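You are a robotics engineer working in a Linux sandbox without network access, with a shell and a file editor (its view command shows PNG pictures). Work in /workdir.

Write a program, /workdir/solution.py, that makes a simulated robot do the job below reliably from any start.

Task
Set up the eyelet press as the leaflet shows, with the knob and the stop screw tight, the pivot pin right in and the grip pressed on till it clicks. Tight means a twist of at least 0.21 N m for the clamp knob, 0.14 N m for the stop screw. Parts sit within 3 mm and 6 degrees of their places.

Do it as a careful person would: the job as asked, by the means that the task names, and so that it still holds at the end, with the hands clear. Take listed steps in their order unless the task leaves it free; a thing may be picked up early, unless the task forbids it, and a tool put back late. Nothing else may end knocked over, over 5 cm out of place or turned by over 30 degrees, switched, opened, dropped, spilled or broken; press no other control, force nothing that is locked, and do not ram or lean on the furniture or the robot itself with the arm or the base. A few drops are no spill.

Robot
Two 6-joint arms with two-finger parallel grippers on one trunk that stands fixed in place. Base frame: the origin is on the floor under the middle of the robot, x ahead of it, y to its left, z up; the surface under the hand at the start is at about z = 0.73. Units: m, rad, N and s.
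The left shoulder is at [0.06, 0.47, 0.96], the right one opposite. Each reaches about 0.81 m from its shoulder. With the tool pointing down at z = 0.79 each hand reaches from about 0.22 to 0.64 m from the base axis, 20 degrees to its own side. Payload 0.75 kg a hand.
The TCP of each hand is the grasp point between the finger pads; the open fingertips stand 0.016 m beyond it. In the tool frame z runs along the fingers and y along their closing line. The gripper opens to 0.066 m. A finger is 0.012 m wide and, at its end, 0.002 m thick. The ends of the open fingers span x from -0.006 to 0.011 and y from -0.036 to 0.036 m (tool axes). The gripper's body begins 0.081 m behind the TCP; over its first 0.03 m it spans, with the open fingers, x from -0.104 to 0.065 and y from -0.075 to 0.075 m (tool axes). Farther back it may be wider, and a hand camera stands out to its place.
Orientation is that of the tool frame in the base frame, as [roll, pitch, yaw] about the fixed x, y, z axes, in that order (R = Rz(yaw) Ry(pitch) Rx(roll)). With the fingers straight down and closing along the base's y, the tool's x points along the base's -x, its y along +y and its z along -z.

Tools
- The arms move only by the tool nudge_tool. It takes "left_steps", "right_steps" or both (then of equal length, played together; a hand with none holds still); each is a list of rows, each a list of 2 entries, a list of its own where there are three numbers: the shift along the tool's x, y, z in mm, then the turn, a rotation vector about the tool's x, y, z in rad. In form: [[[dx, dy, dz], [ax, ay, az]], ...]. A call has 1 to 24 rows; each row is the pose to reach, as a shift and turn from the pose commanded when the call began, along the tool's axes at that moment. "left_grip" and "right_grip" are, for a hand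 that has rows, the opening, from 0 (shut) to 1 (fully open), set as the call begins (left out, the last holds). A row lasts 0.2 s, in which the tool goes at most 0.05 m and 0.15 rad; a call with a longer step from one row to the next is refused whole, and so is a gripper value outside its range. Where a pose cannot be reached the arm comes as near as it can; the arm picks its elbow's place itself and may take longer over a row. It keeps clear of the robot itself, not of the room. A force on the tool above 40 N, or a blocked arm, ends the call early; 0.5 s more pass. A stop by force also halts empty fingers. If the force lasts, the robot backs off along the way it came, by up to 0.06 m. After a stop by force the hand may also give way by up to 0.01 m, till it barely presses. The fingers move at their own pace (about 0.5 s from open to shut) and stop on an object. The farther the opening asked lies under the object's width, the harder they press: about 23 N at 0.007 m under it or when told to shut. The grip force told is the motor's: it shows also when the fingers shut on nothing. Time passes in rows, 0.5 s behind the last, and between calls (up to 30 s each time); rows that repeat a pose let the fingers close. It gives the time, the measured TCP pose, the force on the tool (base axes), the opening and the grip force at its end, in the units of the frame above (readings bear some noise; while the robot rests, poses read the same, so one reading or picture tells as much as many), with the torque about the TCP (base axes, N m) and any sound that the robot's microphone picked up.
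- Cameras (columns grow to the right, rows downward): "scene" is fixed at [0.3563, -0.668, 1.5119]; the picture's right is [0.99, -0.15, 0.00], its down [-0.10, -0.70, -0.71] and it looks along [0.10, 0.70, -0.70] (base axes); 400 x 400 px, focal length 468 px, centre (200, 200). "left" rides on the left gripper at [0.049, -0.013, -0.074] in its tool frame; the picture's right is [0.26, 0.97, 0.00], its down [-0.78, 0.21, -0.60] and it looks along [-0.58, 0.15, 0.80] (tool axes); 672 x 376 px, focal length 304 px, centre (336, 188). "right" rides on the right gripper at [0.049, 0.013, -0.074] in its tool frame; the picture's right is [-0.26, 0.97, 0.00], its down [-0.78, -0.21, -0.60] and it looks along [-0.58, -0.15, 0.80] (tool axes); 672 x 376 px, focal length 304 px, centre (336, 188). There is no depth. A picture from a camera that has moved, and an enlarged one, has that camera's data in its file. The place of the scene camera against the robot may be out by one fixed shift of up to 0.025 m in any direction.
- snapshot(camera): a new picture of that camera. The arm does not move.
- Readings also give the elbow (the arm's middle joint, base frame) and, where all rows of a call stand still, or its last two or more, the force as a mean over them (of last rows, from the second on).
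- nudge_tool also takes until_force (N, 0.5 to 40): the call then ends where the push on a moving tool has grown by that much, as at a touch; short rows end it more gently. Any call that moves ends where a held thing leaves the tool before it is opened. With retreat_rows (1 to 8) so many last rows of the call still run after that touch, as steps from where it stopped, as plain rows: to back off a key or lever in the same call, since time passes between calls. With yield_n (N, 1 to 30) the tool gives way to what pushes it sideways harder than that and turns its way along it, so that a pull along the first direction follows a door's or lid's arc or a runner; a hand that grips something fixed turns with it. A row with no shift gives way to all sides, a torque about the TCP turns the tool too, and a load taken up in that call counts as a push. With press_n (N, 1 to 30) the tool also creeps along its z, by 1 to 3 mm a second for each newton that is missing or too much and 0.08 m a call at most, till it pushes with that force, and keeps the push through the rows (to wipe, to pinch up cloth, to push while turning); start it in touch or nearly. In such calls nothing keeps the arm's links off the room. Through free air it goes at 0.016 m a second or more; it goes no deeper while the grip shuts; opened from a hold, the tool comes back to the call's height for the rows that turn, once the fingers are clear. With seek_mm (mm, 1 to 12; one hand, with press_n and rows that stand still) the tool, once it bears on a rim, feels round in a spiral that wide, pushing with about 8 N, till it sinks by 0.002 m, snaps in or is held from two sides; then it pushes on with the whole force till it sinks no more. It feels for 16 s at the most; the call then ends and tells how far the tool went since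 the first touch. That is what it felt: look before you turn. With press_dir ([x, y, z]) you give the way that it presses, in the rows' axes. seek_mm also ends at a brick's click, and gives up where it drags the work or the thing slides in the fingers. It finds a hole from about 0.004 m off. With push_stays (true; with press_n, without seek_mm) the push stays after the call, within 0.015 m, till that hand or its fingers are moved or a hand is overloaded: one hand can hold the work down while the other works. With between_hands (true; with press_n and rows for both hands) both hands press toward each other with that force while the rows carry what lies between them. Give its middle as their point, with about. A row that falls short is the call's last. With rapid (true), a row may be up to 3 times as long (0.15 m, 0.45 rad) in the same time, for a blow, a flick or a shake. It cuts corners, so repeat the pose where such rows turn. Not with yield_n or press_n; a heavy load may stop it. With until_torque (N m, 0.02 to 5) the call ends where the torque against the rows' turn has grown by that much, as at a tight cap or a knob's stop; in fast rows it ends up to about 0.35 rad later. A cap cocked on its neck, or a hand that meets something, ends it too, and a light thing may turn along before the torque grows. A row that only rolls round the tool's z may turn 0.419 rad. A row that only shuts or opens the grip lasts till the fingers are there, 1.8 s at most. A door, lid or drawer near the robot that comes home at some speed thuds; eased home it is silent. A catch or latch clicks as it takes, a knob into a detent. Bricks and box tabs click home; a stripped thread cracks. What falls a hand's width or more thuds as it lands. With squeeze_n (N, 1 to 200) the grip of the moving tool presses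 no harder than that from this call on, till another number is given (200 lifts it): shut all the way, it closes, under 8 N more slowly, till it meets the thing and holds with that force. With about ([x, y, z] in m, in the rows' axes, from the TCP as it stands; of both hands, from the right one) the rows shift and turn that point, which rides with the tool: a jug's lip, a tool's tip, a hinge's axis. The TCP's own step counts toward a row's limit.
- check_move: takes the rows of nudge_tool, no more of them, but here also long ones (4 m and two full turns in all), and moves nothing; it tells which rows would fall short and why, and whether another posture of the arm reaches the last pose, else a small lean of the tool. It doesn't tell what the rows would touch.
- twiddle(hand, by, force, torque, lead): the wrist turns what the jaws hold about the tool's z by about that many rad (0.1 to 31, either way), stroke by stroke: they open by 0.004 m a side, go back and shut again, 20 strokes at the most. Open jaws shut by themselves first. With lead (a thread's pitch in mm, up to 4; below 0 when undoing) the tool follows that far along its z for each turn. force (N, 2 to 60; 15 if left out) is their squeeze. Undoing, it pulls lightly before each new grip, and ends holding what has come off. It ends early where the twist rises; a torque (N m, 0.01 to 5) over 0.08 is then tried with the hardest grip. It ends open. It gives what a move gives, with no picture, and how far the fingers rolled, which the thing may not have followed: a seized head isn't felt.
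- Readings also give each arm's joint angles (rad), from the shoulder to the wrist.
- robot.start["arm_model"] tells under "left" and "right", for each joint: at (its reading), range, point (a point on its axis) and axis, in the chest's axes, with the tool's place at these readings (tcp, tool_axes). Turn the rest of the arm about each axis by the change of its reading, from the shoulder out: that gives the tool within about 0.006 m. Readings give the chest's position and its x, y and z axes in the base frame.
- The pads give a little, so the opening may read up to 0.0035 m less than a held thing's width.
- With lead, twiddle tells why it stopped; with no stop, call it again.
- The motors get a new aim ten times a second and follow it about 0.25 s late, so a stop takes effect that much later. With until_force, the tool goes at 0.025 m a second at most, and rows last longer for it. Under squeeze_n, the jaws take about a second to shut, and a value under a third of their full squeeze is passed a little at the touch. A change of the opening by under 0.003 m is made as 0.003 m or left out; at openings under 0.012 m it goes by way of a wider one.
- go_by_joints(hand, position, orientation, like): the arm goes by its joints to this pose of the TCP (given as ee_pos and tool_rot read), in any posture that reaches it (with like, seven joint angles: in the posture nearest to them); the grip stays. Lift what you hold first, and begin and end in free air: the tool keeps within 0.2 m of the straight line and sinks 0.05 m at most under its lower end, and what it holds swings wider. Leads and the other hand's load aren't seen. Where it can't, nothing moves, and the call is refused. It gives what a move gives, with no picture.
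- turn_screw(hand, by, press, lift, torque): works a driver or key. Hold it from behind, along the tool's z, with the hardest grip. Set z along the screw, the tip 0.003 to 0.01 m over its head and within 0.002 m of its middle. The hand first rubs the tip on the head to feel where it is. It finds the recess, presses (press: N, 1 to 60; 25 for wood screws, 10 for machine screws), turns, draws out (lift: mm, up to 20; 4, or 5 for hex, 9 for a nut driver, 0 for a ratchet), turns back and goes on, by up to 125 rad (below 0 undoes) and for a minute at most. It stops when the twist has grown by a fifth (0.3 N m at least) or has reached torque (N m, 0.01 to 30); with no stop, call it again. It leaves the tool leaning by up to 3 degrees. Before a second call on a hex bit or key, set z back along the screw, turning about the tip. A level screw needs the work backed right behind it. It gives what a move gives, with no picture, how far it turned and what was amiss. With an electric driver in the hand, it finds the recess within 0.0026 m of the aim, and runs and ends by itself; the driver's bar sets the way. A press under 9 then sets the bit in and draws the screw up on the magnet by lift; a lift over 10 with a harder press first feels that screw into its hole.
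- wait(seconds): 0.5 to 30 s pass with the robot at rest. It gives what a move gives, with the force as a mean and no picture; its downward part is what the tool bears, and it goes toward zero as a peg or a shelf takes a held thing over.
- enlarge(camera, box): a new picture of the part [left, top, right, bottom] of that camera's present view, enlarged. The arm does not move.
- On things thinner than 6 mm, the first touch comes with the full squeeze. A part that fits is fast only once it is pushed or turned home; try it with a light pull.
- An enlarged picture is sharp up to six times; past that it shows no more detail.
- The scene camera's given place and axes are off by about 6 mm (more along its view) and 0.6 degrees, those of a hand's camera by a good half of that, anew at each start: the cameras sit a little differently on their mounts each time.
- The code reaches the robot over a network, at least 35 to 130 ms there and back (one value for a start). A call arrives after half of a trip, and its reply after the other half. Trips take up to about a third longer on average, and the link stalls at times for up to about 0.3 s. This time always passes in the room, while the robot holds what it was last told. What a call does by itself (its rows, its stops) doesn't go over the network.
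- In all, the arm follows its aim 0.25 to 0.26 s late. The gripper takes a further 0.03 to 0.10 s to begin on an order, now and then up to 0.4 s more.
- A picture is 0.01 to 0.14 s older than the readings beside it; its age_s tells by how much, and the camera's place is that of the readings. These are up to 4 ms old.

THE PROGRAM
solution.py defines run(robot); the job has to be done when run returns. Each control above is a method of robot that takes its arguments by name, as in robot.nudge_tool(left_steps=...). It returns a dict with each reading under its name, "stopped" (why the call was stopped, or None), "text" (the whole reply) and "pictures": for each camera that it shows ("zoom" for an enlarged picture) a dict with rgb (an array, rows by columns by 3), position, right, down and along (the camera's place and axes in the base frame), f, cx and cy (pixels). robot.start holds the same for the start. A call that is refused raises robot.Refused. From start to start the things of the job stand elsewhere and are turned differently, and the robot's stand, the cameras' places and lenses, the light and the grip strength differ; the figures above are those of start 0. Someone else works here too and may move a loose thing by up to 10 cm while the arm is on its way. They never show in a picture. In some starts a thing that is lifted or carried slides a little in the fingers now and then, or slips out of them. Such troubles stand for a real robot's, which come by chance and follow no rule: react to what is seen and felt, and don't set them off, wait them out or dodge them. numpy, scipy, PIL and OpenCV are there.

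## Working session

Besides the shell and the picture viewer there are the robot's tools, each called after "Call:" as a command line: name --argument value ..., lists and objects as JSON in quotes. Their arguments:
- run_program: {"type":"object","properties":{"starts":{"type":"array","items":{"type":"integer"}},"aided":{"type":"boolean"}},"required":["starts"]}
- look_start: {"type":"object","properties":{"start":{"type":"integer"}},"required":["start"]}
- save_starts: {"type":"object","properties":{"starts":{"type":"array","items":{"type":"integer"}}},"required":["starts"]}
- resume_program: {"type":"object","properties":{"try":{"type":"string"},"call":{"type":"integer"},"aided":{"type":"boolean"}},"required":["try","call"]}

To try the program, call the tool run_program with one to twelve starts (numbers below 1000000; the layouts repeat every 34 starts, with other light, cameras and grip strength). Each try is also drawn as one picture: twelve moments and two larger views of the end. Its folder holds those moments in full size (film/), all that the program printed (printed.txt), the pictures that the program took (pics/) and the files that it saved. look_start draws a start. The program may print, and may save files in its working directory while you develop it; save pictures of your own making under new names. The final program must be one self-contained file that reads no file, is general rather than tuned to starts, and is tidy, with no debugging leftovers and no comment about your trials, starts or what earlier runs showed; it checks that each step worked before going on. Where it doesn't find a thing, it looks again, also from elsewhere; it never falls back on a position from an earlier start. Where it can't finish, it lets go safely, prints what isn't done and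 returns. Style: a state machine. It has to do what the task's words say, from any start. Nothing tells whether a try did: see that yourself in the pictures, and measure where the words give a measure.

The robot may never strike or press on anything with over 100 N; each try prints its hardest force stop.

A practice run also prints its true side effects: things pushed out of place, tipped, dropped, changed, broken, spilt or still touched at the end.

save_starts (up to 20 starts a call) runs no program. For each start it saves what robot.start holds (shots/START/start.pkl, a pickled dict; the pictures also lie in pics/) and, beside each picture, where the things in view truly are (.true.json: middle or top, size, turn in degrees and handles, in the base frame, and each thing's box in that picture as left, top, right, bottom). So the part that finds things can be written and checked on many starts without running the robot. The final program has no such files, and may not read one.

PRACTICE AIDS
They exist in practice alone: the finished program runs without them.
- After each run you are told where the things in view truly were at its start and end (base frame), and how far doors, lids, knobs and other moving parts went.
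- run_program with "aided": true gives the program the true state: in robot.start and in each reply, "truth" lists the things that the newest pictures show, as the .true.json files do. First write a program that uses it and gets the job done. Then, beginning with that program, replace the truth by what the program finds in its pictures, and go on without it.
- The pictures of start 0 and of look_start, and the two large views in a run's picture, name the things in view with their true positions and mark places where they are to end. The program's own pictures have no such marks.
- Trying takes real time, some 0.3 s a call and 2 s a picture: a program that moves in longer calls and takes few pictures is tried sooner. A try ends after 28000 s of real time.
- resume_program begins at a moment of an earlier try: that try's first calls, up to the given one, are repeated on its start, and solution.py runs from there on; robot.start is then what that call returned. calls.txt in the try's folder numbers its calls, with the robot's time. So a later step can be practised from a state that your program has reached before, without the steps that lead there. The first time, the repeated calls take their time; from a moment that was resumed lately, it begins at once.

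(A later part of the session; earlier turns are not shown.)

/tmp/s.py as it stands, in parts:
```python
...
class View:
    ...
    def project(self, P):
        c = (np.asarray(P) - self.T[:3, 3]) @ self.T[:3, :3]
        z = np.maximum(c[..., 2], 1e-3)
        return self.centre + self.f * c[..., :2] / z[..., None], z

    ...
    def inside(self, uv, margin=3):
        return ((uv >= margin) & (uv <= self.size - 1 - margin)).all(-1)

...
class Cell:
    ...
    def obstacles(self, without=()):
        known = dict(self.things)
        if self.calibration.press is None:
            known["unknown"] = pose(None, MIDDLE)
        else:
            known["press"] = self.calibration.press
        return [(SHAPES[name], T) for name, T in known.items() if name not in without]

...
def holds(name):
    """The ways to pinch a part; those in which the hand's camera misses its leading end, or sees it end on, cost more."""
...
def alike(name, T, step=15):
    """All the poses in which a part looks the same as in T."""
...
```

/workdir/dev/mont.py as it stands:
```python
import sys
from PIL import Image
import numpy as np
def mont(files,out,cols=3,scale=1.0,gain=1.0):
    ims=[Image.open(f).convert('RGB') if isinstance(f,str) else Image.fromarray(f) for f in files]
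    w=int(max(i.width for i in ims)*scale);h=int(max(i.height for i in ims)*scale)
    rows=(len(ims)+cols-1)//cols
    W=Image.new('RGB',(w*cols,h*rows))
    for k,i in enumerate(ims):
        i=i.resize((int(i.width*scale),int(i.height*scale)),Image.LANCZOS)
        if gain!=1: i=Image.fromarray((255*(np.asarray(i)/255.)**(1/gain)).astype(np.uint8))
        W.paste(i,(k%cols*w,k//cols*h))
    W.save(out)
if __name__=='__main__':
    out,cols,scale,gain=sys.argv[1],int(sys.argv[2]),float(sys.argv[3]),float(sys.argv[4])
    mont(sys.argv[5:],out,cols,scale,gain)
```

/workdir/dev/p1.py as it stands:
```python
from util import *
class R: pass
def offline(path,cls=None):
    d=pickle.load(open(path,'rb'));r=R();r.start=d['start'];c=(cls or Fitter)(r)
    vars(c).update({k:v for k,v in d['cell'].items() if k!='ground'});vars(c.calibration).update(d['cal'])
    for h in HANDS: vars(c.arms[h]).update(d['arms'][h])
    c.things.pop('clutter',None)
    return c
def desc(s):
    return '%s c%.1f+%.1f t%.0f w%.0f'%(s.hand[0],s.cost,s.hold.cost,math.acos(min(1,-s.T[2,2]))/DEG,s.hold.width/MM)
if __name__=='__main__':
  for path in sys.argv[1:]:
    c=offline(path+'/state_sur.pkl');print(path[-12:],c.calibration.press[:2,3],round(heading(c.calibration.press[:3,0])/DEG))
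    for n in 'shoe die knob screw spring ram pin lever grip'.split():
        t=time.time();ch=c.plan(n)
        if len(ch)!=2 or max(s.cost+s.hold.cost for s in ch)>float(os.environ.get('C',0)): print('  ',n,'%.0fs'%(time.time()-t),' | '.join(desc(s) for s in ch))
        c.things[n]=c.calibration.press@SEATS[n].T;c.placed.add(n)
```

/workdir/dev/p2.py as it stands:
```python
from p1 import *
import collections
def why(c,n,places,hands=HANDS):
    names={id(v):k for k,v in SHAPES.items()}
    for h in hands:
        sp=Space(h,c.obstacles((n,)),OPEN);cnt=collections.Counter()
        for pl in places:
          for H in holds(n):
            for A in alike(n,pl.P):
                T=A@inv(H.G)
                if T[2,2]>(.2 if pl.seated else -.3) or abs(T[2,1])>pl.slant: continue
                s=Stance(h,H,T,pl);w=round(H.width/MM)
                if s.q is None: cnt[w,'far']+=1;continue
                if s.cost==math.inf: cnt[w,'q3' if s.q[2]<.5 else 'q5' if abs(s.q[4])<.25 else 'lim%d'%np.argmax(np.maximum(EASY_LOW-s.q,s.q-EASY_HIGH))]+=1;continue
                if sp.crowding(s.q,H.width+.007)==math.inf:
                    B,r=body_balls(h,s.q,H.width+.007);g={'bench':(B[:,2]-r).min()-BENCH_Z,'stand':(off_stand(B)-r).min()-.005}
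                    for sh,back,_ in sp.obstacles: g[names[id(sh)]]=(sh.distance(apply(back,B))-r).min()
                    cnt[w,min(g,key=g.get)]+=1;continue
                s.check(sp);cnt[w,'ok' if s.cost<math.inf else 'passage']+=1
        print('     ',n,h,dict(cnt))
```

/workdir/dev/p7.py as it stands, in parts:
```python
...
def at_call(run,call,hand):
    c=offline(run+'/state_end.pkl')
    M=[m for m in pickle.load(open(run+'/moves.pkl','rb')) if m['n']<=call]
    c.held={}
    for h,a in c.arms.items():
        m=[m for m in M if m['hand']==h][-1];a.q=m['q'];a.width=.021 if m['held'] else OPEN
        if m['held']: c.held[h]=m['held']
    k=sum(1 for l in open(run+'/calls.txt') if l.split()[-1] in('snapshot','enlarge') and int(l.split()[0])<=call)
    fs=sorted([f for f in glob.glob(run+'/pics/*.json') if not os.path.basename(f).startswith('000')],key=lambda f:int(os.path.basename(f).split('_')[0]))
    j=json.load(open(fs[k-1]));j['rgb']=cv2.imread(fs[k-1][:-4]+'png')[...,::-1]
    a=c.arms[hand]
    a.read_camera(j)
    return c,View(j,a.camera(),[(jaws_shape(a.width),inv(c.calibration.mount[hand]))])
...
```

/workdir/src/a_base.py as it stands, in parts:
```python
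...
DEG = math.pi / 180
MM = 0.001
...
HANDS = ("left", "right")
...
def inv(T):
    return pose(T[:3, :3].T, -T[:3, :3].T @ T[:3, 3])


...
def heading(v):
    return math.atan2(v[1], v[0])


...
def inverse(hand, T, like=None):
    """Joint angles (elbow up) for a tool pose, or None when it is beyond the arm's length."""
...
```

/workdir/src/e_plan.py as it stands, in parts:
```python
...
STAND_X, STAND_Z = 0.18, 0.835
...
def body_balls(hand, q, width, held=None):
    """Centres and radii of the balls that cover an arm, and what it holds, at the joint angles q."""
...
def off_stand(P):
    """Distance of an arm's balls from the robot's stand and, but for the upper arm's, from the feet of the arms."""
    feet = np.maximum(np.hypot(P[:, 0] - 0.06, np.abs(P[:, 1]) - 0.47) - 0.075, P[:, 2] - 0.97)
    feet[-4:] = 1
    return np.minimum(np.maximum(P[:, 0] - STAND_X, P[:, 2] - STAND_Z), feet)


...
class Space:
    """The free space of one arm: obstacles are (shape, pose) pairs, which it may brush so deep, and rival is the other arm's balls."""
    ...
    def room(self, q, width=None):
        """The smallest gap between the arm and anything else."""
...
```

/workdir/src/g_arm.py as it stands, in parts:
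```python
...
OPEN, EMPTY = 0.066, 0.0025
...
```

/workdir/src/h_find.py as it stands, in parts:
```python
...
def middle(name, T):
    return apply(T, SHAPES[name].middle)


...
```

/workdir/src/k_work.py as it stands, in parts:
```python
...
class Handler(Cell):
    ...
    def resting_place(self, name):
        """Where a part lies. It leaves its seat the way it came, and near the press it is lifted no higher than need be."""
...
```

Call:
run_program --starts '[136,149,171,173,176,178,180,182,184,185,187,189]' --aided true

```text
start 136: the program ran to its end; ended at 2849 s after 1088 calls; force stops 0; side effects: none; picture: runs/055_start136/film.png
truly, at the start (base frame, m): die shoe middle [0.449, 0.027, 0.735], turned 37.0 degrees; eyelet die middle [0.529, 0.167, 0.742], turned 111.0 degrees; return spring middle [0.346, 0.043, 0.743], turned 83.0 degrees; press ram middle [0.462, 0.241, 0.797], turned -72.0 degrees; press lever middle [0.574, -0.23, 0.762], turned -171.0 degrees; pivot pin middle [0.483, -0.241, 0.755], turned -46.0 degrees; clamp knob middle [0.541, 0.322, 0.744], turned 20.0 degrees; stop screw middle [0.427, 0.302, 0.741], turned 154.0 degrees; lever grip middle [0.558, -0.314, 0.759], turned -46.0 degrees; tooling rack middle [0.411, 0.196, 0.752], turned -72.0 degrees; lever rest middle [0.549, -0.261, 0.742], turned -46.0 degrees; rewind button middle [0.369, 0.477, 0.747], turned -76.0 degrees
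truly, at the end (base frame, m): die shoe middle [0.521, -0.047, 0.749], turned -76.0 degrees; eyelet die middle [0.553, -0.039, 0.756], turned -112.0 degrees; return spring middle [0.553, -0.039, 0.863], turned 59.0 degrees; press ram middle [0.553, -0.04, 0.831], turned 160.0 degrees; press lever middle [0.562, -0.078, 0.894], turned 108.0 degrees; pivot pin middle [0.533, 0.001, 0.894], turned -76.0 degrees; clamp knob middle [0.495, -0.054, 0.755], turned 139.0 degrees; stop screw middle [0.562, -0.076, 0.858], turned -116.0 degrees; lever grip middle [0.583, -0.164, 0.893], turned 15.0 degrees; rewind button middle [0.369, 0.477, 0.747], turned -76.0 degrees; spring drum middle [0.412, 0.542, 0.746], turned -76.0 degrees; small parts board middle [0.392, 0.508, 0.741], turned -76.0 degrees; brake ring middle [0.425, 0.49, 0.751], turned -76.0 degrees; lower tape shell middle [0.266, 0.759, 0.74], turned -96.0 degrees; tape spool middle [0.295, 0.848, 0.737], turned -61.0 degrees
Trouble while fitting the die: the die does not go in
Trouble while fitting the die: the die does not go in
Trouble while fitting the ram: the left arm cannot follow a line
The press is set up.

start 149: the program ran to its end; ended at 3432 s after 1267 calls; force stops 0; side effects: none; picture: runs/055_start149/film.png
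truly, at the start (base frame, m): die shoe middle [0.375, 0.177, 0.735], turned 56.0 degrees; eyelet die middle [0.334, 0.284, 0.742], turned -132.0 degrees; return spring middle [0.296, 0.148, 0.743], turned -63.0 degrees; press ram middle [0.486, 0.452, 0.797], turned -93.0 degrees; press lever middle [0.474, -0.103, 0.762], turned 150.0 degrees; pivot pin middle [0.396, -0.054, 0.755], turned -85.0 degrees; clamp knob middle [0.476, 0.268, 0.744], turned 6.0 degrees; stop screw middle [0.442, 0.31, 0.741], turned 103.0 degrees; lever grip middle [0.408, -0.158, 0.759], turned -85.0 degrees; lever rest middle [0.435, -0.111, 0.742], turned -85.0 degrees; tooling rack middle [0.423, 0.428, 0.752], turned -93.0 degrees; eyelet press leaflet middle [0.68, 0.094, 0.863], turned -90.0 degrees
truly, at the end (base frame, m): die shoe middle [0.459, 0.111, 0.749], turned -84.0 degrees; eyelet die middle [0.492, 0.114, 0.756], turned 36.0 degrees; press ram middle [0.492, 0.115, 0.831], turned -173.0 degrees; press lever middle [0.496, 0.075, 0.894], turned 98.0 degrees; pivot pin middle [0.478, 0.157, 0.894], turned -84.0 degrees; clamp knob middle [0.432, 0.108, 0.755], turned -146.0 degrees; stop screw middle [0.496, 0.076, 0.858], turned -149.0 degrees; lever grip middle [0.506, -0.013, 0.893], turned 8.0 degrees; tooling rack middle [0.423, 0.428, 0.752], turned -93.0 degrees; board cover middle [0.507, -0.467, 0.743], turned 6.0 degrees
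Trouble while fitting the knob: the knob is not where it was
Trouble while fitting the die: the die is not in its seat
Trouble while fitting the die: there is no way to handle the die
Trouble while fitting the die: there is no way to handle the die
Trouble while fitting the knob: the knob is not in its seat
Trouble while fitting the die: the die is not in its seat
Trouble while fitting the die: there is no way to handle the die
Trouble while fitting the die: there is no way to handle the die
Trouble while fitting the spring: the spring is not in its seat
Trouble while fitting the spring: the spring was not found
Trouble while fitting the spring: the spring is not in its seat
Trouble while fitting the spring: the spring was not found
The press is set up.

start 171: the program ran to its end; ended at 336 s after 137 calls; force stops 0; side effects: none; picture: runs/055_start171/film.png
truly, at the start (base frame, m): die shoe middle [0.272, 0.179, 0.735], turned -92.0 degrees; eyelet die middle [0.334, 0.28, 0.742], turned 22.0 degrees; return spring middle [0.369, 0.029, 0.743], turned 145.0 degrees; press ram middle [0.37, 0.401, 0.797], turned -82.0 degrees; press lever middle [0.553, -0.067, 0.762], turned -172.0 degrees; pivot pin middle [0.461, -0.077, 0.755], turned -47.0 degrees; clamp knob middle [0.439, 0.298, 0.744], turned -92.0 degrees; stop screw middle [0.398, 0.261, 0.741], turned -12.0 degrees; lever grip middle [0.535, -0.151, 0.759], turned -47.0 degrees; tooling rack middle [0.313, 0.364, 0.752], turned -82.0 degrees; eyelet press leaflet middle [0.73, 0.21, 0.863], turned -82.0 degrees; lever rest middle [0.527, -0.098, 0.742], turned -47.0 degrees
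truly, at the end (base frame, m): die shoe middle [0.212, 0.198, 0.735], turned 8.0 degrees; eyelet die middle [0.334, 0.28, 0.742], turned 22.0 degrees; return spring middle [0.369, 0.029, 0.743], turned 145.0 degrees; press ram middle [0.37, 0.401, 0.797], turned -82.0 degrees; press lever middle [0.553, -0.067, 0.762], turned -172.0 degrees; pivot pin middle [0.461, -0.077, 0.755], turned -47.0 degrees; clamp knob middle [0.439, 0.298, 0.744], turned -92.0 degrees; stop screw middle [0.398, 0.261, 0.741], turned -12.0 degrees; lever grip middle [0.535, -0.151, 0.759], turned -47.0 degrees; rewind button middle [0.275, 0.622, 0.747], turned -77.0 degrees; brake ring middle [0.332, 0.635, 0.751], turned -77.0 degrees; small parts board middle [0.299, 0.653, 0.741], turned -77.0 degrees; spring drum middle [0.319, 0.687, 0.746], turned -77.0 degrees; tooling rack middle [0.313, 0.364, 0.752], turned -82.0 degrees
Trouble while fitting the shoe: the shoe is not where it was
Trouble while fitting the shoe: there is no way to handle the shoe
Trouble while fitting the shoe: there is no way to handle the shoe
Trouble while fitting the shoe: there is no way to handle the shoe
Trouble while fitting the shoe: there is no way to handle the shoe
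Trouble while fitting the shoe: there is no way to handle the shoe
Trouble while fitting the shoe: there is no way to handle the shoe
Trouble while fitting the shoe: there is no way to handle the shoe
Trouble while fitting the shoe: there is no way to handle the shoe
Trouble while fitting the shoe: there is no way to handle the shoe
Trouble while fitting the shoe: there is no way to handle the shoe
Trouble while fitting the shoe: there is no way to handle the shoe
Trouble while fitting the shoe: there is no way to handle the shoe
Trouble while fitting the shoe: there is no way to handle the shoe
Trouble while fitting the shoe: there is no way to handle the shoe
Trouble while fitting the shoe: there is no way to handle the shoe
Trouble while fitting the shoe: there is no way to handle the shoe
Trouble while fitting the shoe: there is no way to handle the shoe
Trouble while fitting the shoe: there is no way to handle the shoe
Trouble while fitting the shoe: there is no way to handle the shoe
Trouble while fitting the shoe: there is no way to handle the shoe
Trouble while fitting the shoe: there is no way to handle the shoe
Not fitted, or not confirmed: shoe, die, knob, screw, spring, ram, lever, pin, grip

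start 173: the program ran to its end; ended at 1898 s after 698 calls; force stops 0; side effects: none; picture: runs/055_start173/film.png
truly, at the start (base frame, m): die shoe middle [0.293, 0.047, 0.735], turned 74.0 degrees; eyelet die middle [0.379, 0.384, 0.742], turned -167.0 degrees; return spring middle [0.451, 0.212, 0.74], turned -2.0 degrees; press ram middle [0.56, 0.315, 0.797], turned -92.0 degrees; press lever middle [0.333, -0.15, 0.762], turned 144.0 degrees; pivot pin middle [0.26, -0.094, 0.755], turned -91.0 degrees; clamp knob middle [0.502, 0.147, 0.744], turned -78.0 degrees; stop screw middle [0.42, 0.174, 0.741], turned 53.0 degrees; lever grip middle [0.262, -0.199, 0.759], turned -91.0 degrees; lever rest middle [0.293, -0.154, 0.742], turned -91.0 degrees; tooling rack middle [0.497, 0.289, 0.752], turned -92.0 degrees; eyelet press leaflet middle [0.744, 0.138, 0.863], turned -105.0 degrees; rewind button middle [0.44, 0.554, 0.747], turned -94.0 degrees
truly, at the end (base frame, m): die shoe middle [0.428, 0.009, 0.749], turned -94.0 degrees; eyelet die middle [0.461, 0.006, 0.756], turned 123.0 degrees; return spring middle [0.462, 0.007, 0.863], turned -70.0 degrees; press ram middle [0.462, 0.006, 0.831], turned -127.0 degrees; press lever middle [0.459, -0.033, 0.894], turned 84.0 degrees; pivot pin middle [0.455, 0.051, 0.894], turned -94.0 degrees; clamp knob middle [0.402, 0.01, 0.755], turned 170.0 degrees; stop screw middle [0.459, -0.031, 0.858], turned -179.0 degrees; lever grip middle [0.453, -0.121, 0.892], turned -3.0 degrees; board cover middle [0.381, -0.57, 0.743], turned -4.0 degrees; rewind button middle [0.44, 0.554, 0.747], turned -94.0 degrees; small parts board middle [0.472, 0.577, 0.741], turned -94.0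 degrees; brake ring middle [0.498, 0.55, 0.751], turned -94.0 degrees; spring drum middle [0.502, 0.603, 0.746], turned -94.0 degrees
The press is set up.

start 176: the program ran to its end; ended at 2436 s after 881 calls; force stops 0; side effects: none; picture: runs/055_start176/film.png
truly, at the start (base frame, m): die shoe middle [0.403, -0.024, 0.735], turned 147.0 degrees; eyelet die middle [0.435, -0.024, 0.742], turned -4.0 degrees; return spring middle [0.39, 0.187, 0.755], turned -123.0 degrees; press ram middle [0.479, 0.265, 0.797], turned -82.0 degrees; press lever middle [0.578, -0.32, 0.762], turned 125.0 degrees; pivot pin middle [0.528, -0.242, 0.755], turned -110.0 degrees; clamp knob middle [0.631, 0.183, 0.744], turned -84.0 degrees; stop screw middle [0.579, 0.05, 0.741], turned 91.0 degrees; lever grip middle [0.495, -0.342, 0.759], turned -111.0 degrees; tooling rack middle [0.422, 0.229, 0.752], turned -82.0 degrees; lever rest middle [0.539, -0.31, 0.742], turned -110.0 degrees
truly, at the end (base frame, m): die shoe middle [0.485, -0.075, 0.749], turned -94.0 degrees; eyelet die middle [0.519, -0.077, 0.756], turned 39.0 degrees; press ram middle [0.519, -0.077, 0.831], turned -68.0 degrees; press lever middle [0.516, -0.117, 0.894], turned 78.0 degrees; pivot pin middle [0.512, -0.033, 0.894], turned -94.0 degrees; clamp knob middle [0.458, -0.073, 0.755], turned 122.0 degrees; stop screw middle [0.515, -0.115, 0.858], turned -88.0 degrees; lever grip middle [0.51, -0.205, 0.892], turned -2.0 degrees; board cover middle [0.433, -0.653, 0.743], turned -4.0 degrees; small parts board middle [0.533, 0.493, 0.741], turned -94.0 degrees
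Trouble while fitting the die: the die lies otherwise than was thought
Trouble while fitting the ram: the ram has slipped out
The press is set up.

start 178: the program ran to its end; ended at 2631 s after 987 calls; force stops 0; side effects: none; picture: runs/055_start178/film.png
truly, at the start (base frame, m): die shoe middle [0.341, -0.14, 0.735], turned 31.0 degrees; eyelet die middle [0.367, 0.142, 0.742], turned -7.0 degrees; return spring middle [0.271, 0.296, 0.743], turned -27.0 degrees; press ram middle [0.492, 0.338, 0.797], turned -90.0 degrees; press lever middle [0.62, -0.186, 0.762], turned 150.0 degrees; pivot pin middle [0.542, -0.137, 0.755], turned -85.0 degrees; clamp knob middle [0.466, 0.166, 0.744], turned 113.0 degrees; stop screw middle [0.417, 0.396, 0.746], turned 93.0 degrees; lever grip middle [0.555, -0.242, 0.759], turned -85.0 degrees; tooling rack middle [0.43, 0.311, 0.752], turned -90.0 degrees; lever rest middle [0.581, -0.194, 0.742], turned -85.0 degrees
truly, at the end (base frame, m): die shoe middle [0.456, 0.018, 0.749], turned -83.0 degrees; eyelet die middle [0.489, 0.022, 0.756], turned -99.0 degrees; press ram middle [0.488, 0.021, 0.831], turned -131.0 degrees; press lever middle [0.493, -0.018, 0.894], turned 97.0 degrees; pivot pin middle [0.474, 0.064, 0.894], turned -83.0 degrees; clamp knob middle [0.429, 0.014, 0.755], turned -161.0 degrees; stop screw middle [0.493, -0.017, 0.858], turned -19.0 degrees; lever grip middle [0.504, -0.106, 0.892], turned 14.0 degrees; board cover middle [0.515, -0.56, 0.743], turned 7.0 degrees
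Trouble while fitting the die: the die is not in its seat
Trouble while fitting the die: there is no way to handle the die
Trouble while fitting the screw: the fingers missed the screw
Trouble while fitting the screw: the fingers missed the screw
Trouble while fitting the screw: the fingers missed the screw
Trouble while fitting the screw: the fingers missed the screw
Trouble while fitting the lever: the lever lies otherwise than was thought
The press is set up.

start 180: the program ran to its end; ended at 2215 s after 779 calls; force stops 0; side effects: none; picture: runs/055_start180/film.png
truly, at the start (base frame, m): die shoe middle [0.314, 0.106, 0.735], turned 19.0 degrees; return spring middle [0.383, 0.087, 0.74], turned -170.0 degrees; press ram middle [0.248, 0.441, 0.797], turned -64.0 degrees; press lever middle [0.433, -0.032, 0.762], turned -164.0 degrees; pivot pin middle [0.343, -0.054, 0.755], turned -39.0 degrees; clamp knob middle [0.424, 0.315, 0.744], turned 55.0 degrees; stop screw middle [0.333, 0.271, 0.741], turned -144.0 degrees; lever grip middle [0.427, -0.117, 0.759], turned -39.0 degrees; lever rest middle [0.411, -0.066, 0.742], turned -39.0 degrees; eyelet press leaflet middle [0.607, 0.394, 0.863], turned -54.0 degrees; tooling rack middle [0.204, 0.389, 0.752], turned -64.0 degrees
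truly, at the end (base frame, m): die shoe middle [0.404, 0.154, 0.749], turned -57.0 degrees; eyelet die middle [0.431, 0.171, 0.756], turned -71.0 degrees; return spring middle [0.432, 0.172, 0.863], turned -27.0 degrees; press ram middle [0.431, 0.172, 0.831], turned -116.0 degrees; press lever middle [0.452, 0.139, 0.894], turned -66.0 degrees; pivot pin middle [0.399, 0.204, 0.894], turned -57.0 degrees; clamp knob middle [0.381, 0.139, 0.755], turned 147.0 degrees; stop screw middle [0.452, 0.14, 0.858], turned -136.0 degrees; lever grip middle [0.5, 0.064, 0.893], turned 33.0 degrees; tooling rack middle [0.204, 0.389, 0.752], turned -64.0 degrees
Trouble while fitting the die: there is no way to handle the die
Trouble while fitting the knob: the knob is not where it was
The press is set up.

start 182: the program ran to its end; ended at 2363 s after 842 calls; force stops 0; side effects: none; picture: runs/055_start182/film.png
truly, at the start (base frame, m): die shoe middle [0.366, 0.25, 0.735], turned 102.0 degrees; eyelet die middle [0.637, 0.032, 0.742], turned -174.0 degrees; return spring middle [0.55, 0.238, 0.743], turned -116.0 degrees; press ram middle [0.441, 0.131, 0.797], turned -42.0 degrees; press lever middle [0.644, -0.336, 0.762], turned 134.0 degrees; pivot pin middle [0.583, -0.267, 0.755], turned -101.0 degrees; clamp knob middle [0.615, 0.076, 0.744], turned -67.0 degrees; stop screw middle [0.437, 0.073, 0.753], turned -68.0 degrees; lever grip middle [0.566, -0.371, 0.759], turned -102.0 degrees; tooling rack middle [0.421, 0.066, 0.752], turned -42.0 degrees; lever rest middle [0.604, -0.333, 0.742], turned -101.0 degrees; rewind button middle [0.371, 0.398, 0.747], turned -79.0 degrees; brake ring middle [0.428, 0.409, 0.751],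 turned -79.0 degrees; small parts board middle [0.395, 0.428, 0.741], turned -79.0 degrees
truly, at the end (base frame, m): die shoe middle [0.498, -0.132, 0.749], turned -79.0 degrees; return spring middle [0.53, -0.125, 0.863], turned -27.0 degrees; press ram middle [0.531, -0.126, 0.831], turned 27.0 degrees; press lever middle [0.538, -0.165, 0.894], turned 106.0 degrees; pivot pin middle [0.513, -0.084, 0.894], turned -79.0 degrees; clamp knob middle [0.472, -0.138, 0.755], turned 122.0 degrees; stop screw middle [0.538, -0.163, 0.858], turned -114.0 degrees; lever grip middle [0.555, -0.252, 0.892], turned 32.0 degrees; rewind button middle [0.371, 0.398, 0.747], turned -79.0 degrees; small parts board middle [0.395, 0.428, 0.741], turned -79.0 degrees; brake ring middle [0.428, 0.409, 0.751], turned -79.0 degrees; sewing tape leaflet middle [0.611, 0.644, 0.863], turned -79.0 degrees
Trouble while fitting the screw: the screw has slipped out
Trouble while fitting the screw: the screw has slipped out
Trouble while fitting the lever: the lever lies otherwise than was thought
The press is set up.

start 184: the program ran to its end; ended at 2139 s after 767 calls; force stops 0; side effects: none; picture: runs/055_start184/film.png
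truly, at the start (base frame, m): die shoe middle [0.557, 0.176, 0.735], turned -2.0 degrees; eyelet die middle [0.269, 0.252, 0.754], turned 91.0 degrees; return spring middle [0.512, 0.153, 0.743], turned -41.0 degrees; press ram middle [0.403, 0.318, 0.797], turned -60.0 degrees; press lever middle [0.368, -0.252, 0.762], turned 130.0 degrees; pivot pin middle [0.311, -0.18, 0.755], turned -105.0 degrees; clamp knob middle [0.452, 0.097, 0.744], turned 5.0 degrees; stop screw middle [0.393, 0.134, 0.741], turned 58.0 degrees; lever grip middle [0.288, -0.282, 0.759], turned -105.0 degrees; lever rest middle [0.328, -0.246, 0.742], turned -105.0 degrees; tooling rack middle [0.363, 0.262, 0.752], turned -60.0 degrees
truly, at the end (base frame, m): die shoe middle [0.407, -0.046, 0.749], turned -86.0 degrees; eyelet die middle [0.44, -0.044, 0.756], turned 1.0 degrees; return spring middle [0.44, -0.044, 0.863], turned 8.0 degrees; press ram middle [0.44, -0.044, 0.831], turned -37.0 degrees; press lever middle [0.442, -0.084, 0.894], turned 91.0 degrees; pivot pin middle [0.428, -0.001, 0.894], turned -86.0 degrees; clamp knob middle [0.38, -0.048, 0.755], turned 150.0 degrees; stop screw middle [0.442, -0.082, 0.858], turned 178.0 degrees; lever grip middle [0.448, -0.172, 0.893], turned 6.0 degrees; small parts board middle [0.378, 0.523, 0.741], turned -86.0 degrees; brake ring middle [0.408, 0.5, 0.751], turned -86.0 degrees; board cover middle [0.432, -0.626, 0.743], turned 4.0 degrees
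The press is set up.

start 185: the program ran to its end; ended at 1948 s after 703 calls; force stops 1, the hardest at 40 N; side effects: none; picture: runs/055_start185/film.png
truly, at the start (base frame, m): die shoe middle [0.499, 0.147, 0.735], turned -52.0 degrees; return spring middle [0.363, 0.343, 0.743], turned 173.0 degrees; press ram middle [0.396, 0.483, 0.797], turned -88.0 degrees; press lever middle [0.371, -0.061, 0.762], turned 170.0 degrees; pivot pin middle [0.281, -0.042, 0.755], turned -65.0 degrees; clamp knob middle [0.437, 0.433, 0.744], turned 37.0 degrees; lever grip middle [0.329, -0.136, 0.759], turned -65.0 degrees; lever rest middle [0.337, -0.082, 0.742], turned -65.0 degrees; tooling rack middle [0.335, 0.452, 0.752], turned -88.0 degrees
truly, at the end (base frame, m): die shoe middle [0.352, 0.154, 0.749], turned -78.0 degrees; eyelet die middle [0.384, 0.161, 0.756], turned -60.0 degrees; press ram middle [0.384, 0.161, 0.831], turned -171.0 degrees; press lever middle [0.393, 0.123, 0.894], turned 98.0 degrees; pivot pin middle [0.365, 0.202, 0.894], turned -77.0 degrees; clamp knob middle [0.326, 0.148, 0.755], turned -150.0 degrees; stop screw middle [0.393, 0.124, 0.858], turned -152.0 degrees; lever grip middle [0.413, 0.036, 0.893], turned 15.0 degrees; brake ring middle [0.267, 0.693, 0.751], turned -77.0 degrees; rewind button middle [0.21, 0.681, 0.747], turned -77.0 degrees; small parts board middle [0.234, 0.712, 0.741], turned -77.0 degrees; tooling rack middle [0.335, 0.452, 0.752], turned -88.0 degrees; spring drum middle [0.255, 0.745, 0.746], turned -77.0 degrees; board cover middle [0.469, -0.414, 0.743], turned 13.0 degrees
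The press is set up.

start 187: the program ran to its end; ended at 2233 s after 790 calls; force stops 0; side effects: none; picture: runs/055_start187/film.png
truly, at the start (base frame, m): die shoe middle [0.242, 0.116, 0.735], turned 52.0 degrees; eyelet die middle [0.419, 0.479, 0.742], turned -79.0 degrees; return spring middle [0.24, 0.051, 0.743], turned -115.0 degrees; press ram middle [0.33, 0.451, 0.797], turned -72.0 degrees; press lever middle [0.452, -0.078, 0.762], turned 134.0 degrees; pivot pin middle [0.39, -0.009, 0.755], turned -101.0 degrees; clamp knob middle [0.426, 0.317, 0.744], turned 51.0 degrees; stop screw middle [0.291, 0.256, 0.741], turned 36.0 degrees; lever grip middle [0.374, -0.113, 0.759], turned -101.0 degrees; lever rest middle [0.411, -0.075, 0.742], turned -101.0 degrees; tooling rack middle [0.279, 0.405, 0.752], turned -72.0 degrees
truly, at the end (base frame, m): die shoe middle [0.348, 0.108, 0.749], turned -79.0 degrees; eyelet die middle [0.381, 0.115, 0.756], turned 44.0 degrees; return spring middle [0.38, 0.115, 0.863], turned 180.0 degrees; press ram middle [0.38, 0.115, 0.831], turned -136.0 degrees; press lever middle [0.388, 0.076, 0.894], turned 98.0 degrees; pivot pin middle [0.362, 0.156, 0.894], turned -78.0 degrees; clamp knob middle [0.321, 0.102, 0.755], turned -132.0 degrees; stop screw middle [0.388, 0.077, 0.858], turned -129.0 degrees; lever grip middle [0.406, -0.011, 0.892], turned 14.0 degrees; brake ring middle [0.273, 0.649, 0.751], turned -78.0 degrees; small parts board middle [0.241, 0.668, 0.741], turned -78.0 degrees; spring drum middle [0.262, 0.701, 0.746], turned -78.0 degrees; tooling rack middle [0.279, 0.405, 0.752], turned -72.0 degrees; board cover middle [0.453, -0.463, 0.743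], turned 12.0 degrees
Trouble while fitting the die: the die is not in its seat
The press is set up.

start 189: the program ran to its end; ended at 2293 s after 823 calls; force stops 0; side effects: none; picture: runs/055_start189/film.png
truly, at the start (base frame, m): die shoe middle [0.505, -0.13, 0.735], turned -143.0 degrees; eyelet die middle [0.523, -0.198, 0.742], turned 89.0 degrees; return spring middle [0.236, 0.123, 0.743], turned 154.0 degrees; press ram middle [0.454, 0.077, 0.797], turned -119.0 degrees; press lever middle [0.492, -0.345, 0.762], turned -177.0 degrees; pivot pin middle [0.4, -0.346, 0.755], turned -52.0 degrees; clamp knob middle [0.456, -0.025, 0.744], turned -171.0 degrees; stop screw middle [0.408, -0.012, 0.741], turned 87.0 degrees; lever grip middle [0.467, -0.427, 0.759], turned -52.0 degrees; tooling rack middle [0.386, 0.083, 0.752], turned -119.0 degrees; lever rest middle [0.463, -0.373, 0.742], turned -52.0 degrees; brake ring middle [0.351, 0.361, 0.751], turned -84.0 degrees; rewind button middle [0.293, 0.355, 0.747], turned -84.0 degrees; small parts board middle [0.32, 0.383, 0.741], turned -84.0 degrees
truly, at the end (base frame, m): die shoe middle [0.377, -0.185, 0.749], turned -83.0 degrees; eyelet die middle [0.409, -0.18, 0.756], turned 174.0 degrees; return spring middle [0.409, -0.18, 0.863], turned 116.0 degrees; press ram middle [0.41, -0.181, 0.831], turned -27.0 degrees; press lever middle [0.414, -0.22, 0.894], turned 92.0 degrees; pivot pin middle [0.395, -0.138, 0.894], turned -84.0 degrees; clamp knob middle [0.35, -0.187, 0.755], turned 89.0 degrees; stop screw middle [0.414, -0.218, 0.858], turned -134.0 degrees; lever grip middle [0.423, -0.308, 0.893], turned 11.0 degrees; small parts board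 middle [0.32, 0.383, 0.741], turned -84.0 degrees; rewind button middle [0.293, 0.355, 0.747], turned -84.0 degrees; board cover middle [0.43, -0.762, 0.743], turned 6.0 degrees; lever rest middle [0.463, -0.373, 0.742], turned -52.0 degrees
Trouble while fitting the die: the die is not where it was
The press is set up.
```

```bash
cd /workdir; cd dev && cat > p6.py <<'E'
from p2 import *
c=offline(sys.argv[1]+'/state_end.pkl');n=sys.argv[2]
B=inv(c.calibration.press)
print(c.calibration.press[:3,3],heading(c.calibration.press[:3,0])/DEG, middle(n,c.things[n])/MM,c.things[n][:3,0],c.things[n][:3,2])
why(c,n,[c.resting_place(n)])
pl=c.resting_place(n)
for h in HANDS:
    sp=Space(h,c.obstacles((n,)),OPEN);out=[]
    for H in holds(n):
        for A in alike(n,pl.P):
            T=A@inv(H.G);q=inverse(h,T)
            if q is None or T[2,2]>-.1 or abs(T[2,1])>.75: continue
            P,r=body_balls(h,q,H.width+.007);g=off_stand(P)-r
            out.append((round(sp.room(q,H.width+.007)/MM,1),round(math.acos(-T[2,2])/DEG),round(H.width/MM),round(T[2,1],2),np.round(q,2),np.round(P[g.argmin()]/MM)))
    out.sort(key=lambda o:-o[0])
    for o in out[:4]: print(h,*o)
E
python p6.py ../runs/055_start171 shoe; cd ..; sed -n 76,100p src/e_plan.py; rm -f pics/m1.png; python dev/mont.py pics/m1.png 2 1.6 1 runs/055_start171/film/11_* 
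```

```text
[0.45 0.1  0.73] 13.277571976089837 [208.87 197.34 734.76] [-0.14  0.99 -0.  ] [0. 0. 1.]
      shoe left {(30, 'stand'): 73, (30, 'lim1'): 2, (30, 'q5'): 8, (30, 'lim5'): 35, (30, 'bench'): 2}
      shoe right {(30, 'far'): 76, (30, 'bench'): 4, (30, 'stand'): 35, (30, 'q3'): 3, (30, 'lim1'): 2}
left -17.1 20 30 0.0 [ 1.16  0.6   1.88 -0.11  1.01  2.94] [175. 113. 833.]
left -17.7 10 30 -0.0 [ 1.13  0.52  2.01 -0.07  0.78 -0.24] [166. 173. 815.]
left -17.9 20 30 0.0 [ 1.15  0.58  1.92 -0.11  0.98  2.94] [166. 175. 818.]
left -18.5 10 30 0.0 [ 1.13  0.51  2.03 -0.07  0.78  2.9 ] [165. 179. 816.]
right -17.1 20 30 0.0 [ 1.29  1.21  0.6   0.16  1.02 -0.48] [175. 113. 833.]
right -17.9 20 30 0.0 [ 1.3   1.31  0.39  0.15  1.12 -0.45] [166. 175. 818.]
right -18.6 20 30 -0.0 [1.3  1.27 0.49 0.16 1.07 2.68] [174. 118. 831.]
right -18.6 20 30 -0.0 [1.29 1.19 0.65 0.17 0.99 2.65] [176. 108. 831.]
        if self.rival is not None:
            least = min(least, (cdist(P, self.rival[0]) - r[:, None] - self.rival[1]).min() - 0.008)
        return least

    def crowding(self, q, width, least=0.001):
        """A cost that grows as the arm nears other things; infinite where it would touch one."""
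        P, r = body_balls(self.hand, q, width)
        gaps = [P[:, 2] - r - BENCH_Z, off_stand(P) - r - 0.005]
        if min(g.min() for g in gaps) < least:
            return math.inf
        for shape, back, middle in self.obstacles:
            near = np.linalg.norm(P - middle, axis=1) - r < shape.radius + 0.012
            if near.any():
                gaps.append(np.ones(len(P)))
                gaps[-1][near] = shape.distance(apply(back, P[near])) - r[near] + self.brush * (shape is not self.unbrushed)
        if self.rival is not None:
            gaps.append((cdist(P, self.rival[0]) - self.rival[1]).min(1) - r - 0.008)
        gaps = np.array(gaps)
        gaps = np.r_[gaps[:, r < 0.005].min(1), gaps[:, r >= 0.005].min(1) / 2]
        return np.exp(-gaps / 0.0025).sum() * 4 if gaps.min() > least else math.inf

    def passable(self, a, b, margin):
        n = int(np.abs((b - a) * [0.6, 0.6, 0.5, 0.2, 0.25, 0.12]).sum() / 0.015) + 2
        order = sorted(range(1, n), key=lambda i: -(i & -i))
        return all(self.room(a + (b - a) * i / n) > margin for i in order)
```

View /workdir/runs/055_start171/film.png

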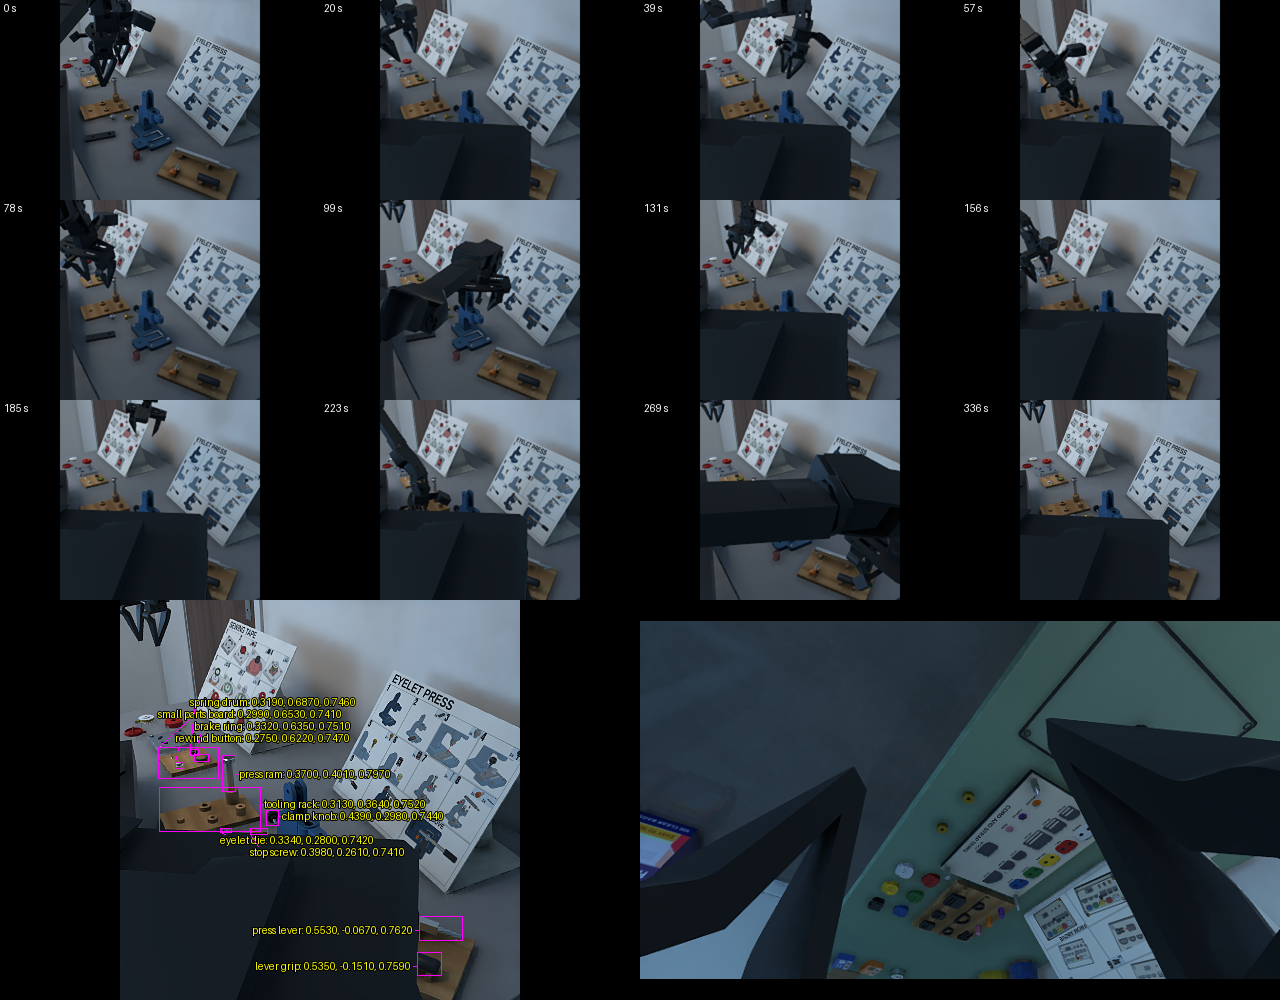

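```bash
cd /workdir/dev && cat > p8.py <<'E'
from p7 import *
run='../runs/055_start171'
calls=[(int(l.split()[0])) for l in open(run+'/calls.txt') if l.split()[-1]=='snapshot']
fs=sorted([f for f in glob.glob(run+'/pics/*.json') if not os.path.basename(f).startswith('000')],key=lambda f:int(os.path.basename(f).split('_')[0]))
allc=[(int(l.split()[0])) for l in open(run+'/calls.txt') if l.split()[-1] in('snapshot','enlarge')]
out=[]
for call in calls:
    if call<25: continue
    h='left' if 'left' in fs[allc.index(call)] else 'right'
    try: c,v=at_call(run,call,h)
    except Exception: continue
    P=np.array([(STAND_X,y,STAND_Z) for y in np.arange(-.5,.5,.01)])
    uv,z=v.project(P);ok=v.inside(uv)&(z>.02)
    if ok.sum()>15:
        im=(255*(v.rgb/255.)**.55).astype(np.uint8).copy()
        for (x,zz,col) in((STAND_X,STAND_Z,(255,255,0)),(STAND_X,.73,(0,255,0))):
            P[:,0]=x;P[:,2]=zz
            for u,d in zip(*v.project(P)):
                if d>.02: cv2.circle(im,tuple(np.clip(u,-999,999).astype(int)),1,col,-1)
        out.append((ok.sum(),call,h,np.round(v.T[:3,3],3),im))
out.sort(key=lambda o:-o[0]);print([o[:4] for o in out])
ims=[o[4] for o in out[:4]]
cv2.imwrite('../pics/m1.png',np.vstack([np.hstack(ims[:2]),np.hstack(ims[2:4])])[...,::-1])
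E
python p8.py | cut -c1-900
```

```text
[(np.int64(48), 78, 'left', array([0.25, 0.62, 1.07])), (np.int64(47), 57, 'left', array([0.29, 0.39, 1.08])), (np.int64(34), 38, 'right', array([0.47, 0.04, 1.07])), (np.int64(31), 41, 'right', array([ 0.41, -0.07,  0.99])), (np.int64(27), 132, 'left', array([0.19, 0.11, 1.07])), (np.int64(22), 88, 'left', array([0.54, 0.25, 1.09]))]
```

View /workdir/pics/m1.png

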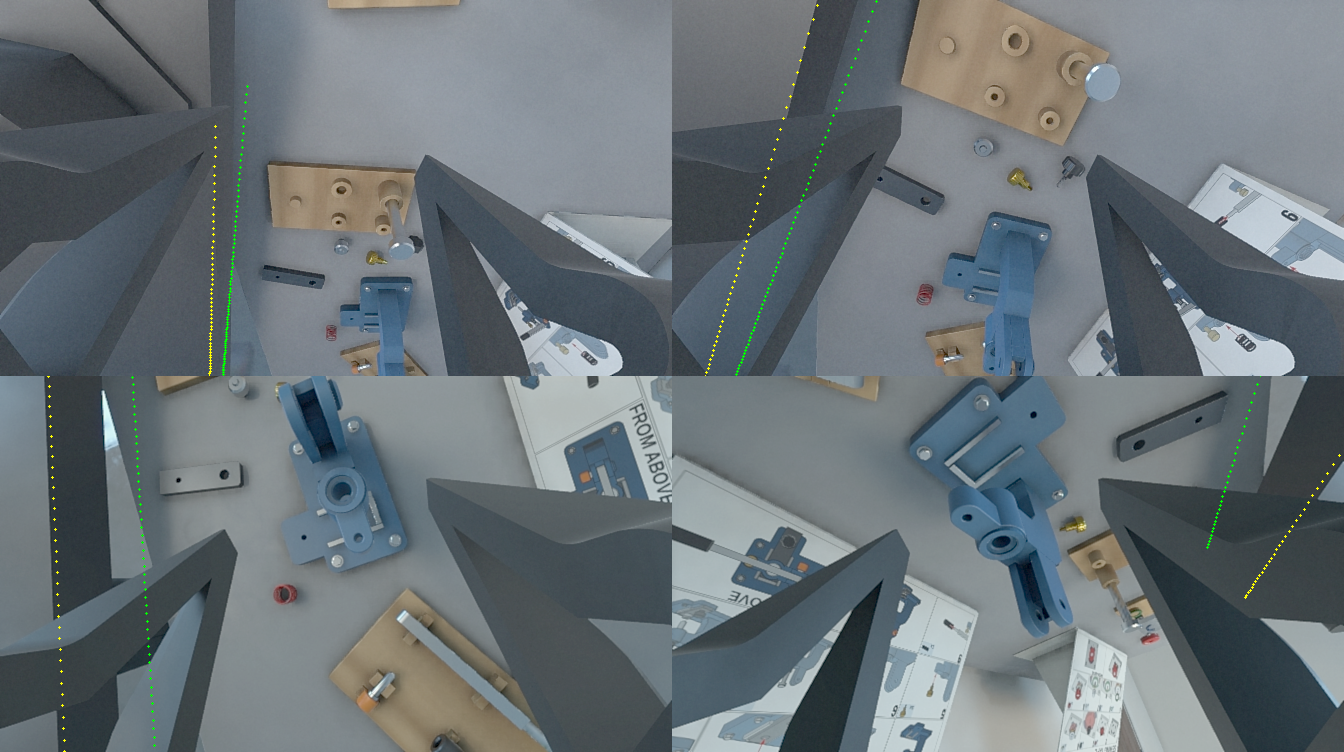

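```bash
cd /workdir && sed -n 200,243p src/j_hold.py; grep -n "backdrop\|\"leaflet\"\|clutter" src/c_models.py | cut -c1-200; grep -n "def on_workplace" -A3 src/h_find.py
```

```text
        for n in range(moves, -1, -1):
            k = (in_hand[n] + costs[place]).argmin()
            cells.append((place, k))
            place = (lying[n - 1] + onward + costs[source, k]).argmin() if n else 0
            cells += [(source[place], k)] * bool(n or not held)
        cell = next((cell for cell in cells[-1:] + cells if not table[cell][0].checked), None)
        if cell is None:
            return total, [table[cell][0] for cell in cells[::-1]]
        table[cell][0].check(spaces[grips[cell[1]][0]])
        table[cell].sort(key=lambda stance: stance.cost)
        costs[cell] = table[cell][0].cost


def best_sweep(name, P, spaces):
    """The stances, in clockwise order, of the longest easy stroke that turns a part which stands at P."""
    best = (math.inf, [])
    for hand, hold in [(hand, hold) for hand in spaces for hold in holds(name) if hold.firm]:
        ring = [Stance(hand, hold, A @ inv(hold.G), Place(P, [], seated=True)) for A in alike(name, P, NOTCH)[::-1]]
        costs = [s.cost + spaces[hand].crowding(s.q, hold.width + 0.012) if s.cost < best[0] else math.inf for s in ring]
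        for first in range(len(ring)):
            worst = costs[first]
            for n in range(1, 19):
                last, worst = (first + n) % len(ring), max(worst, costs[(first + n) % len(ring)])
                if worst == math.inf or np.abs(ring[last].q - ring[last - 1].q).max() > 0.5:
                    break
                cost = worst + 4 * (1 + hold.G[2, 2]) + 70 / n
                if cost < best[0]:
                    best = (cost, (ring * 2)[first:first + n + 1])
    return best[1]


def best_poke(name, P, spaces):
    """The easiest stance in which shut fingertips bear on the rear end of a part that sits at P."""
    rear, options = P @ REARS[name], []
    place = Place(rear, [rear[:3, 2] * 0.015], seated=True)
    for hand, lean in itertools.product(spaces, range(-60, 61, 15)):
        R = tool_axes(0, lean * DEG)
        tip = np.array([2.6 + 4.9 * np.sign(lean), 0, 16.2]) * MM
        hold = Hold(inv(pose(R, -R @ tip)), 0)
        for stance in [Stance(hand, hold, A @ inv(hold.G), place) for A in alike("pin", rear)]:
            if stance.cost < math.inf:
                cost = stance.cost + stance.passage(spaces[hand], [np.zeros(3)] + place.exits, 0) + 2 * (lean / 60) ** 2
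                options += [(-cost, stance)] * bool(cost < math.inf)
    return next(iter(best_of(options, 1)), None)
227:          "leaflet": boxes_shape(slopes=[(-15, -235, 235)]),
228:          "backdrop": boxes_shape((380, 600, -1200, 1200, 0, 1000), (-320, 300, 500, 1200, 0, 70), (-320, 300, -1200, -440, 0, 70),
231:          "clutter": boxes_shape((-450, 500, -700, 700, 0, 125), slopes=[(70, -700, 700)]),
61:def on_workplace(P):
62-    """Which points, in the press's frame, lie on the stretch of bench that belongs to this job."""
63-    return (P[..., 0] > -0.31) & (P[..., 0] < 0.19) & (P[..., 1] > -0.37) & (P[..., 1] < 0.5)
64-
```

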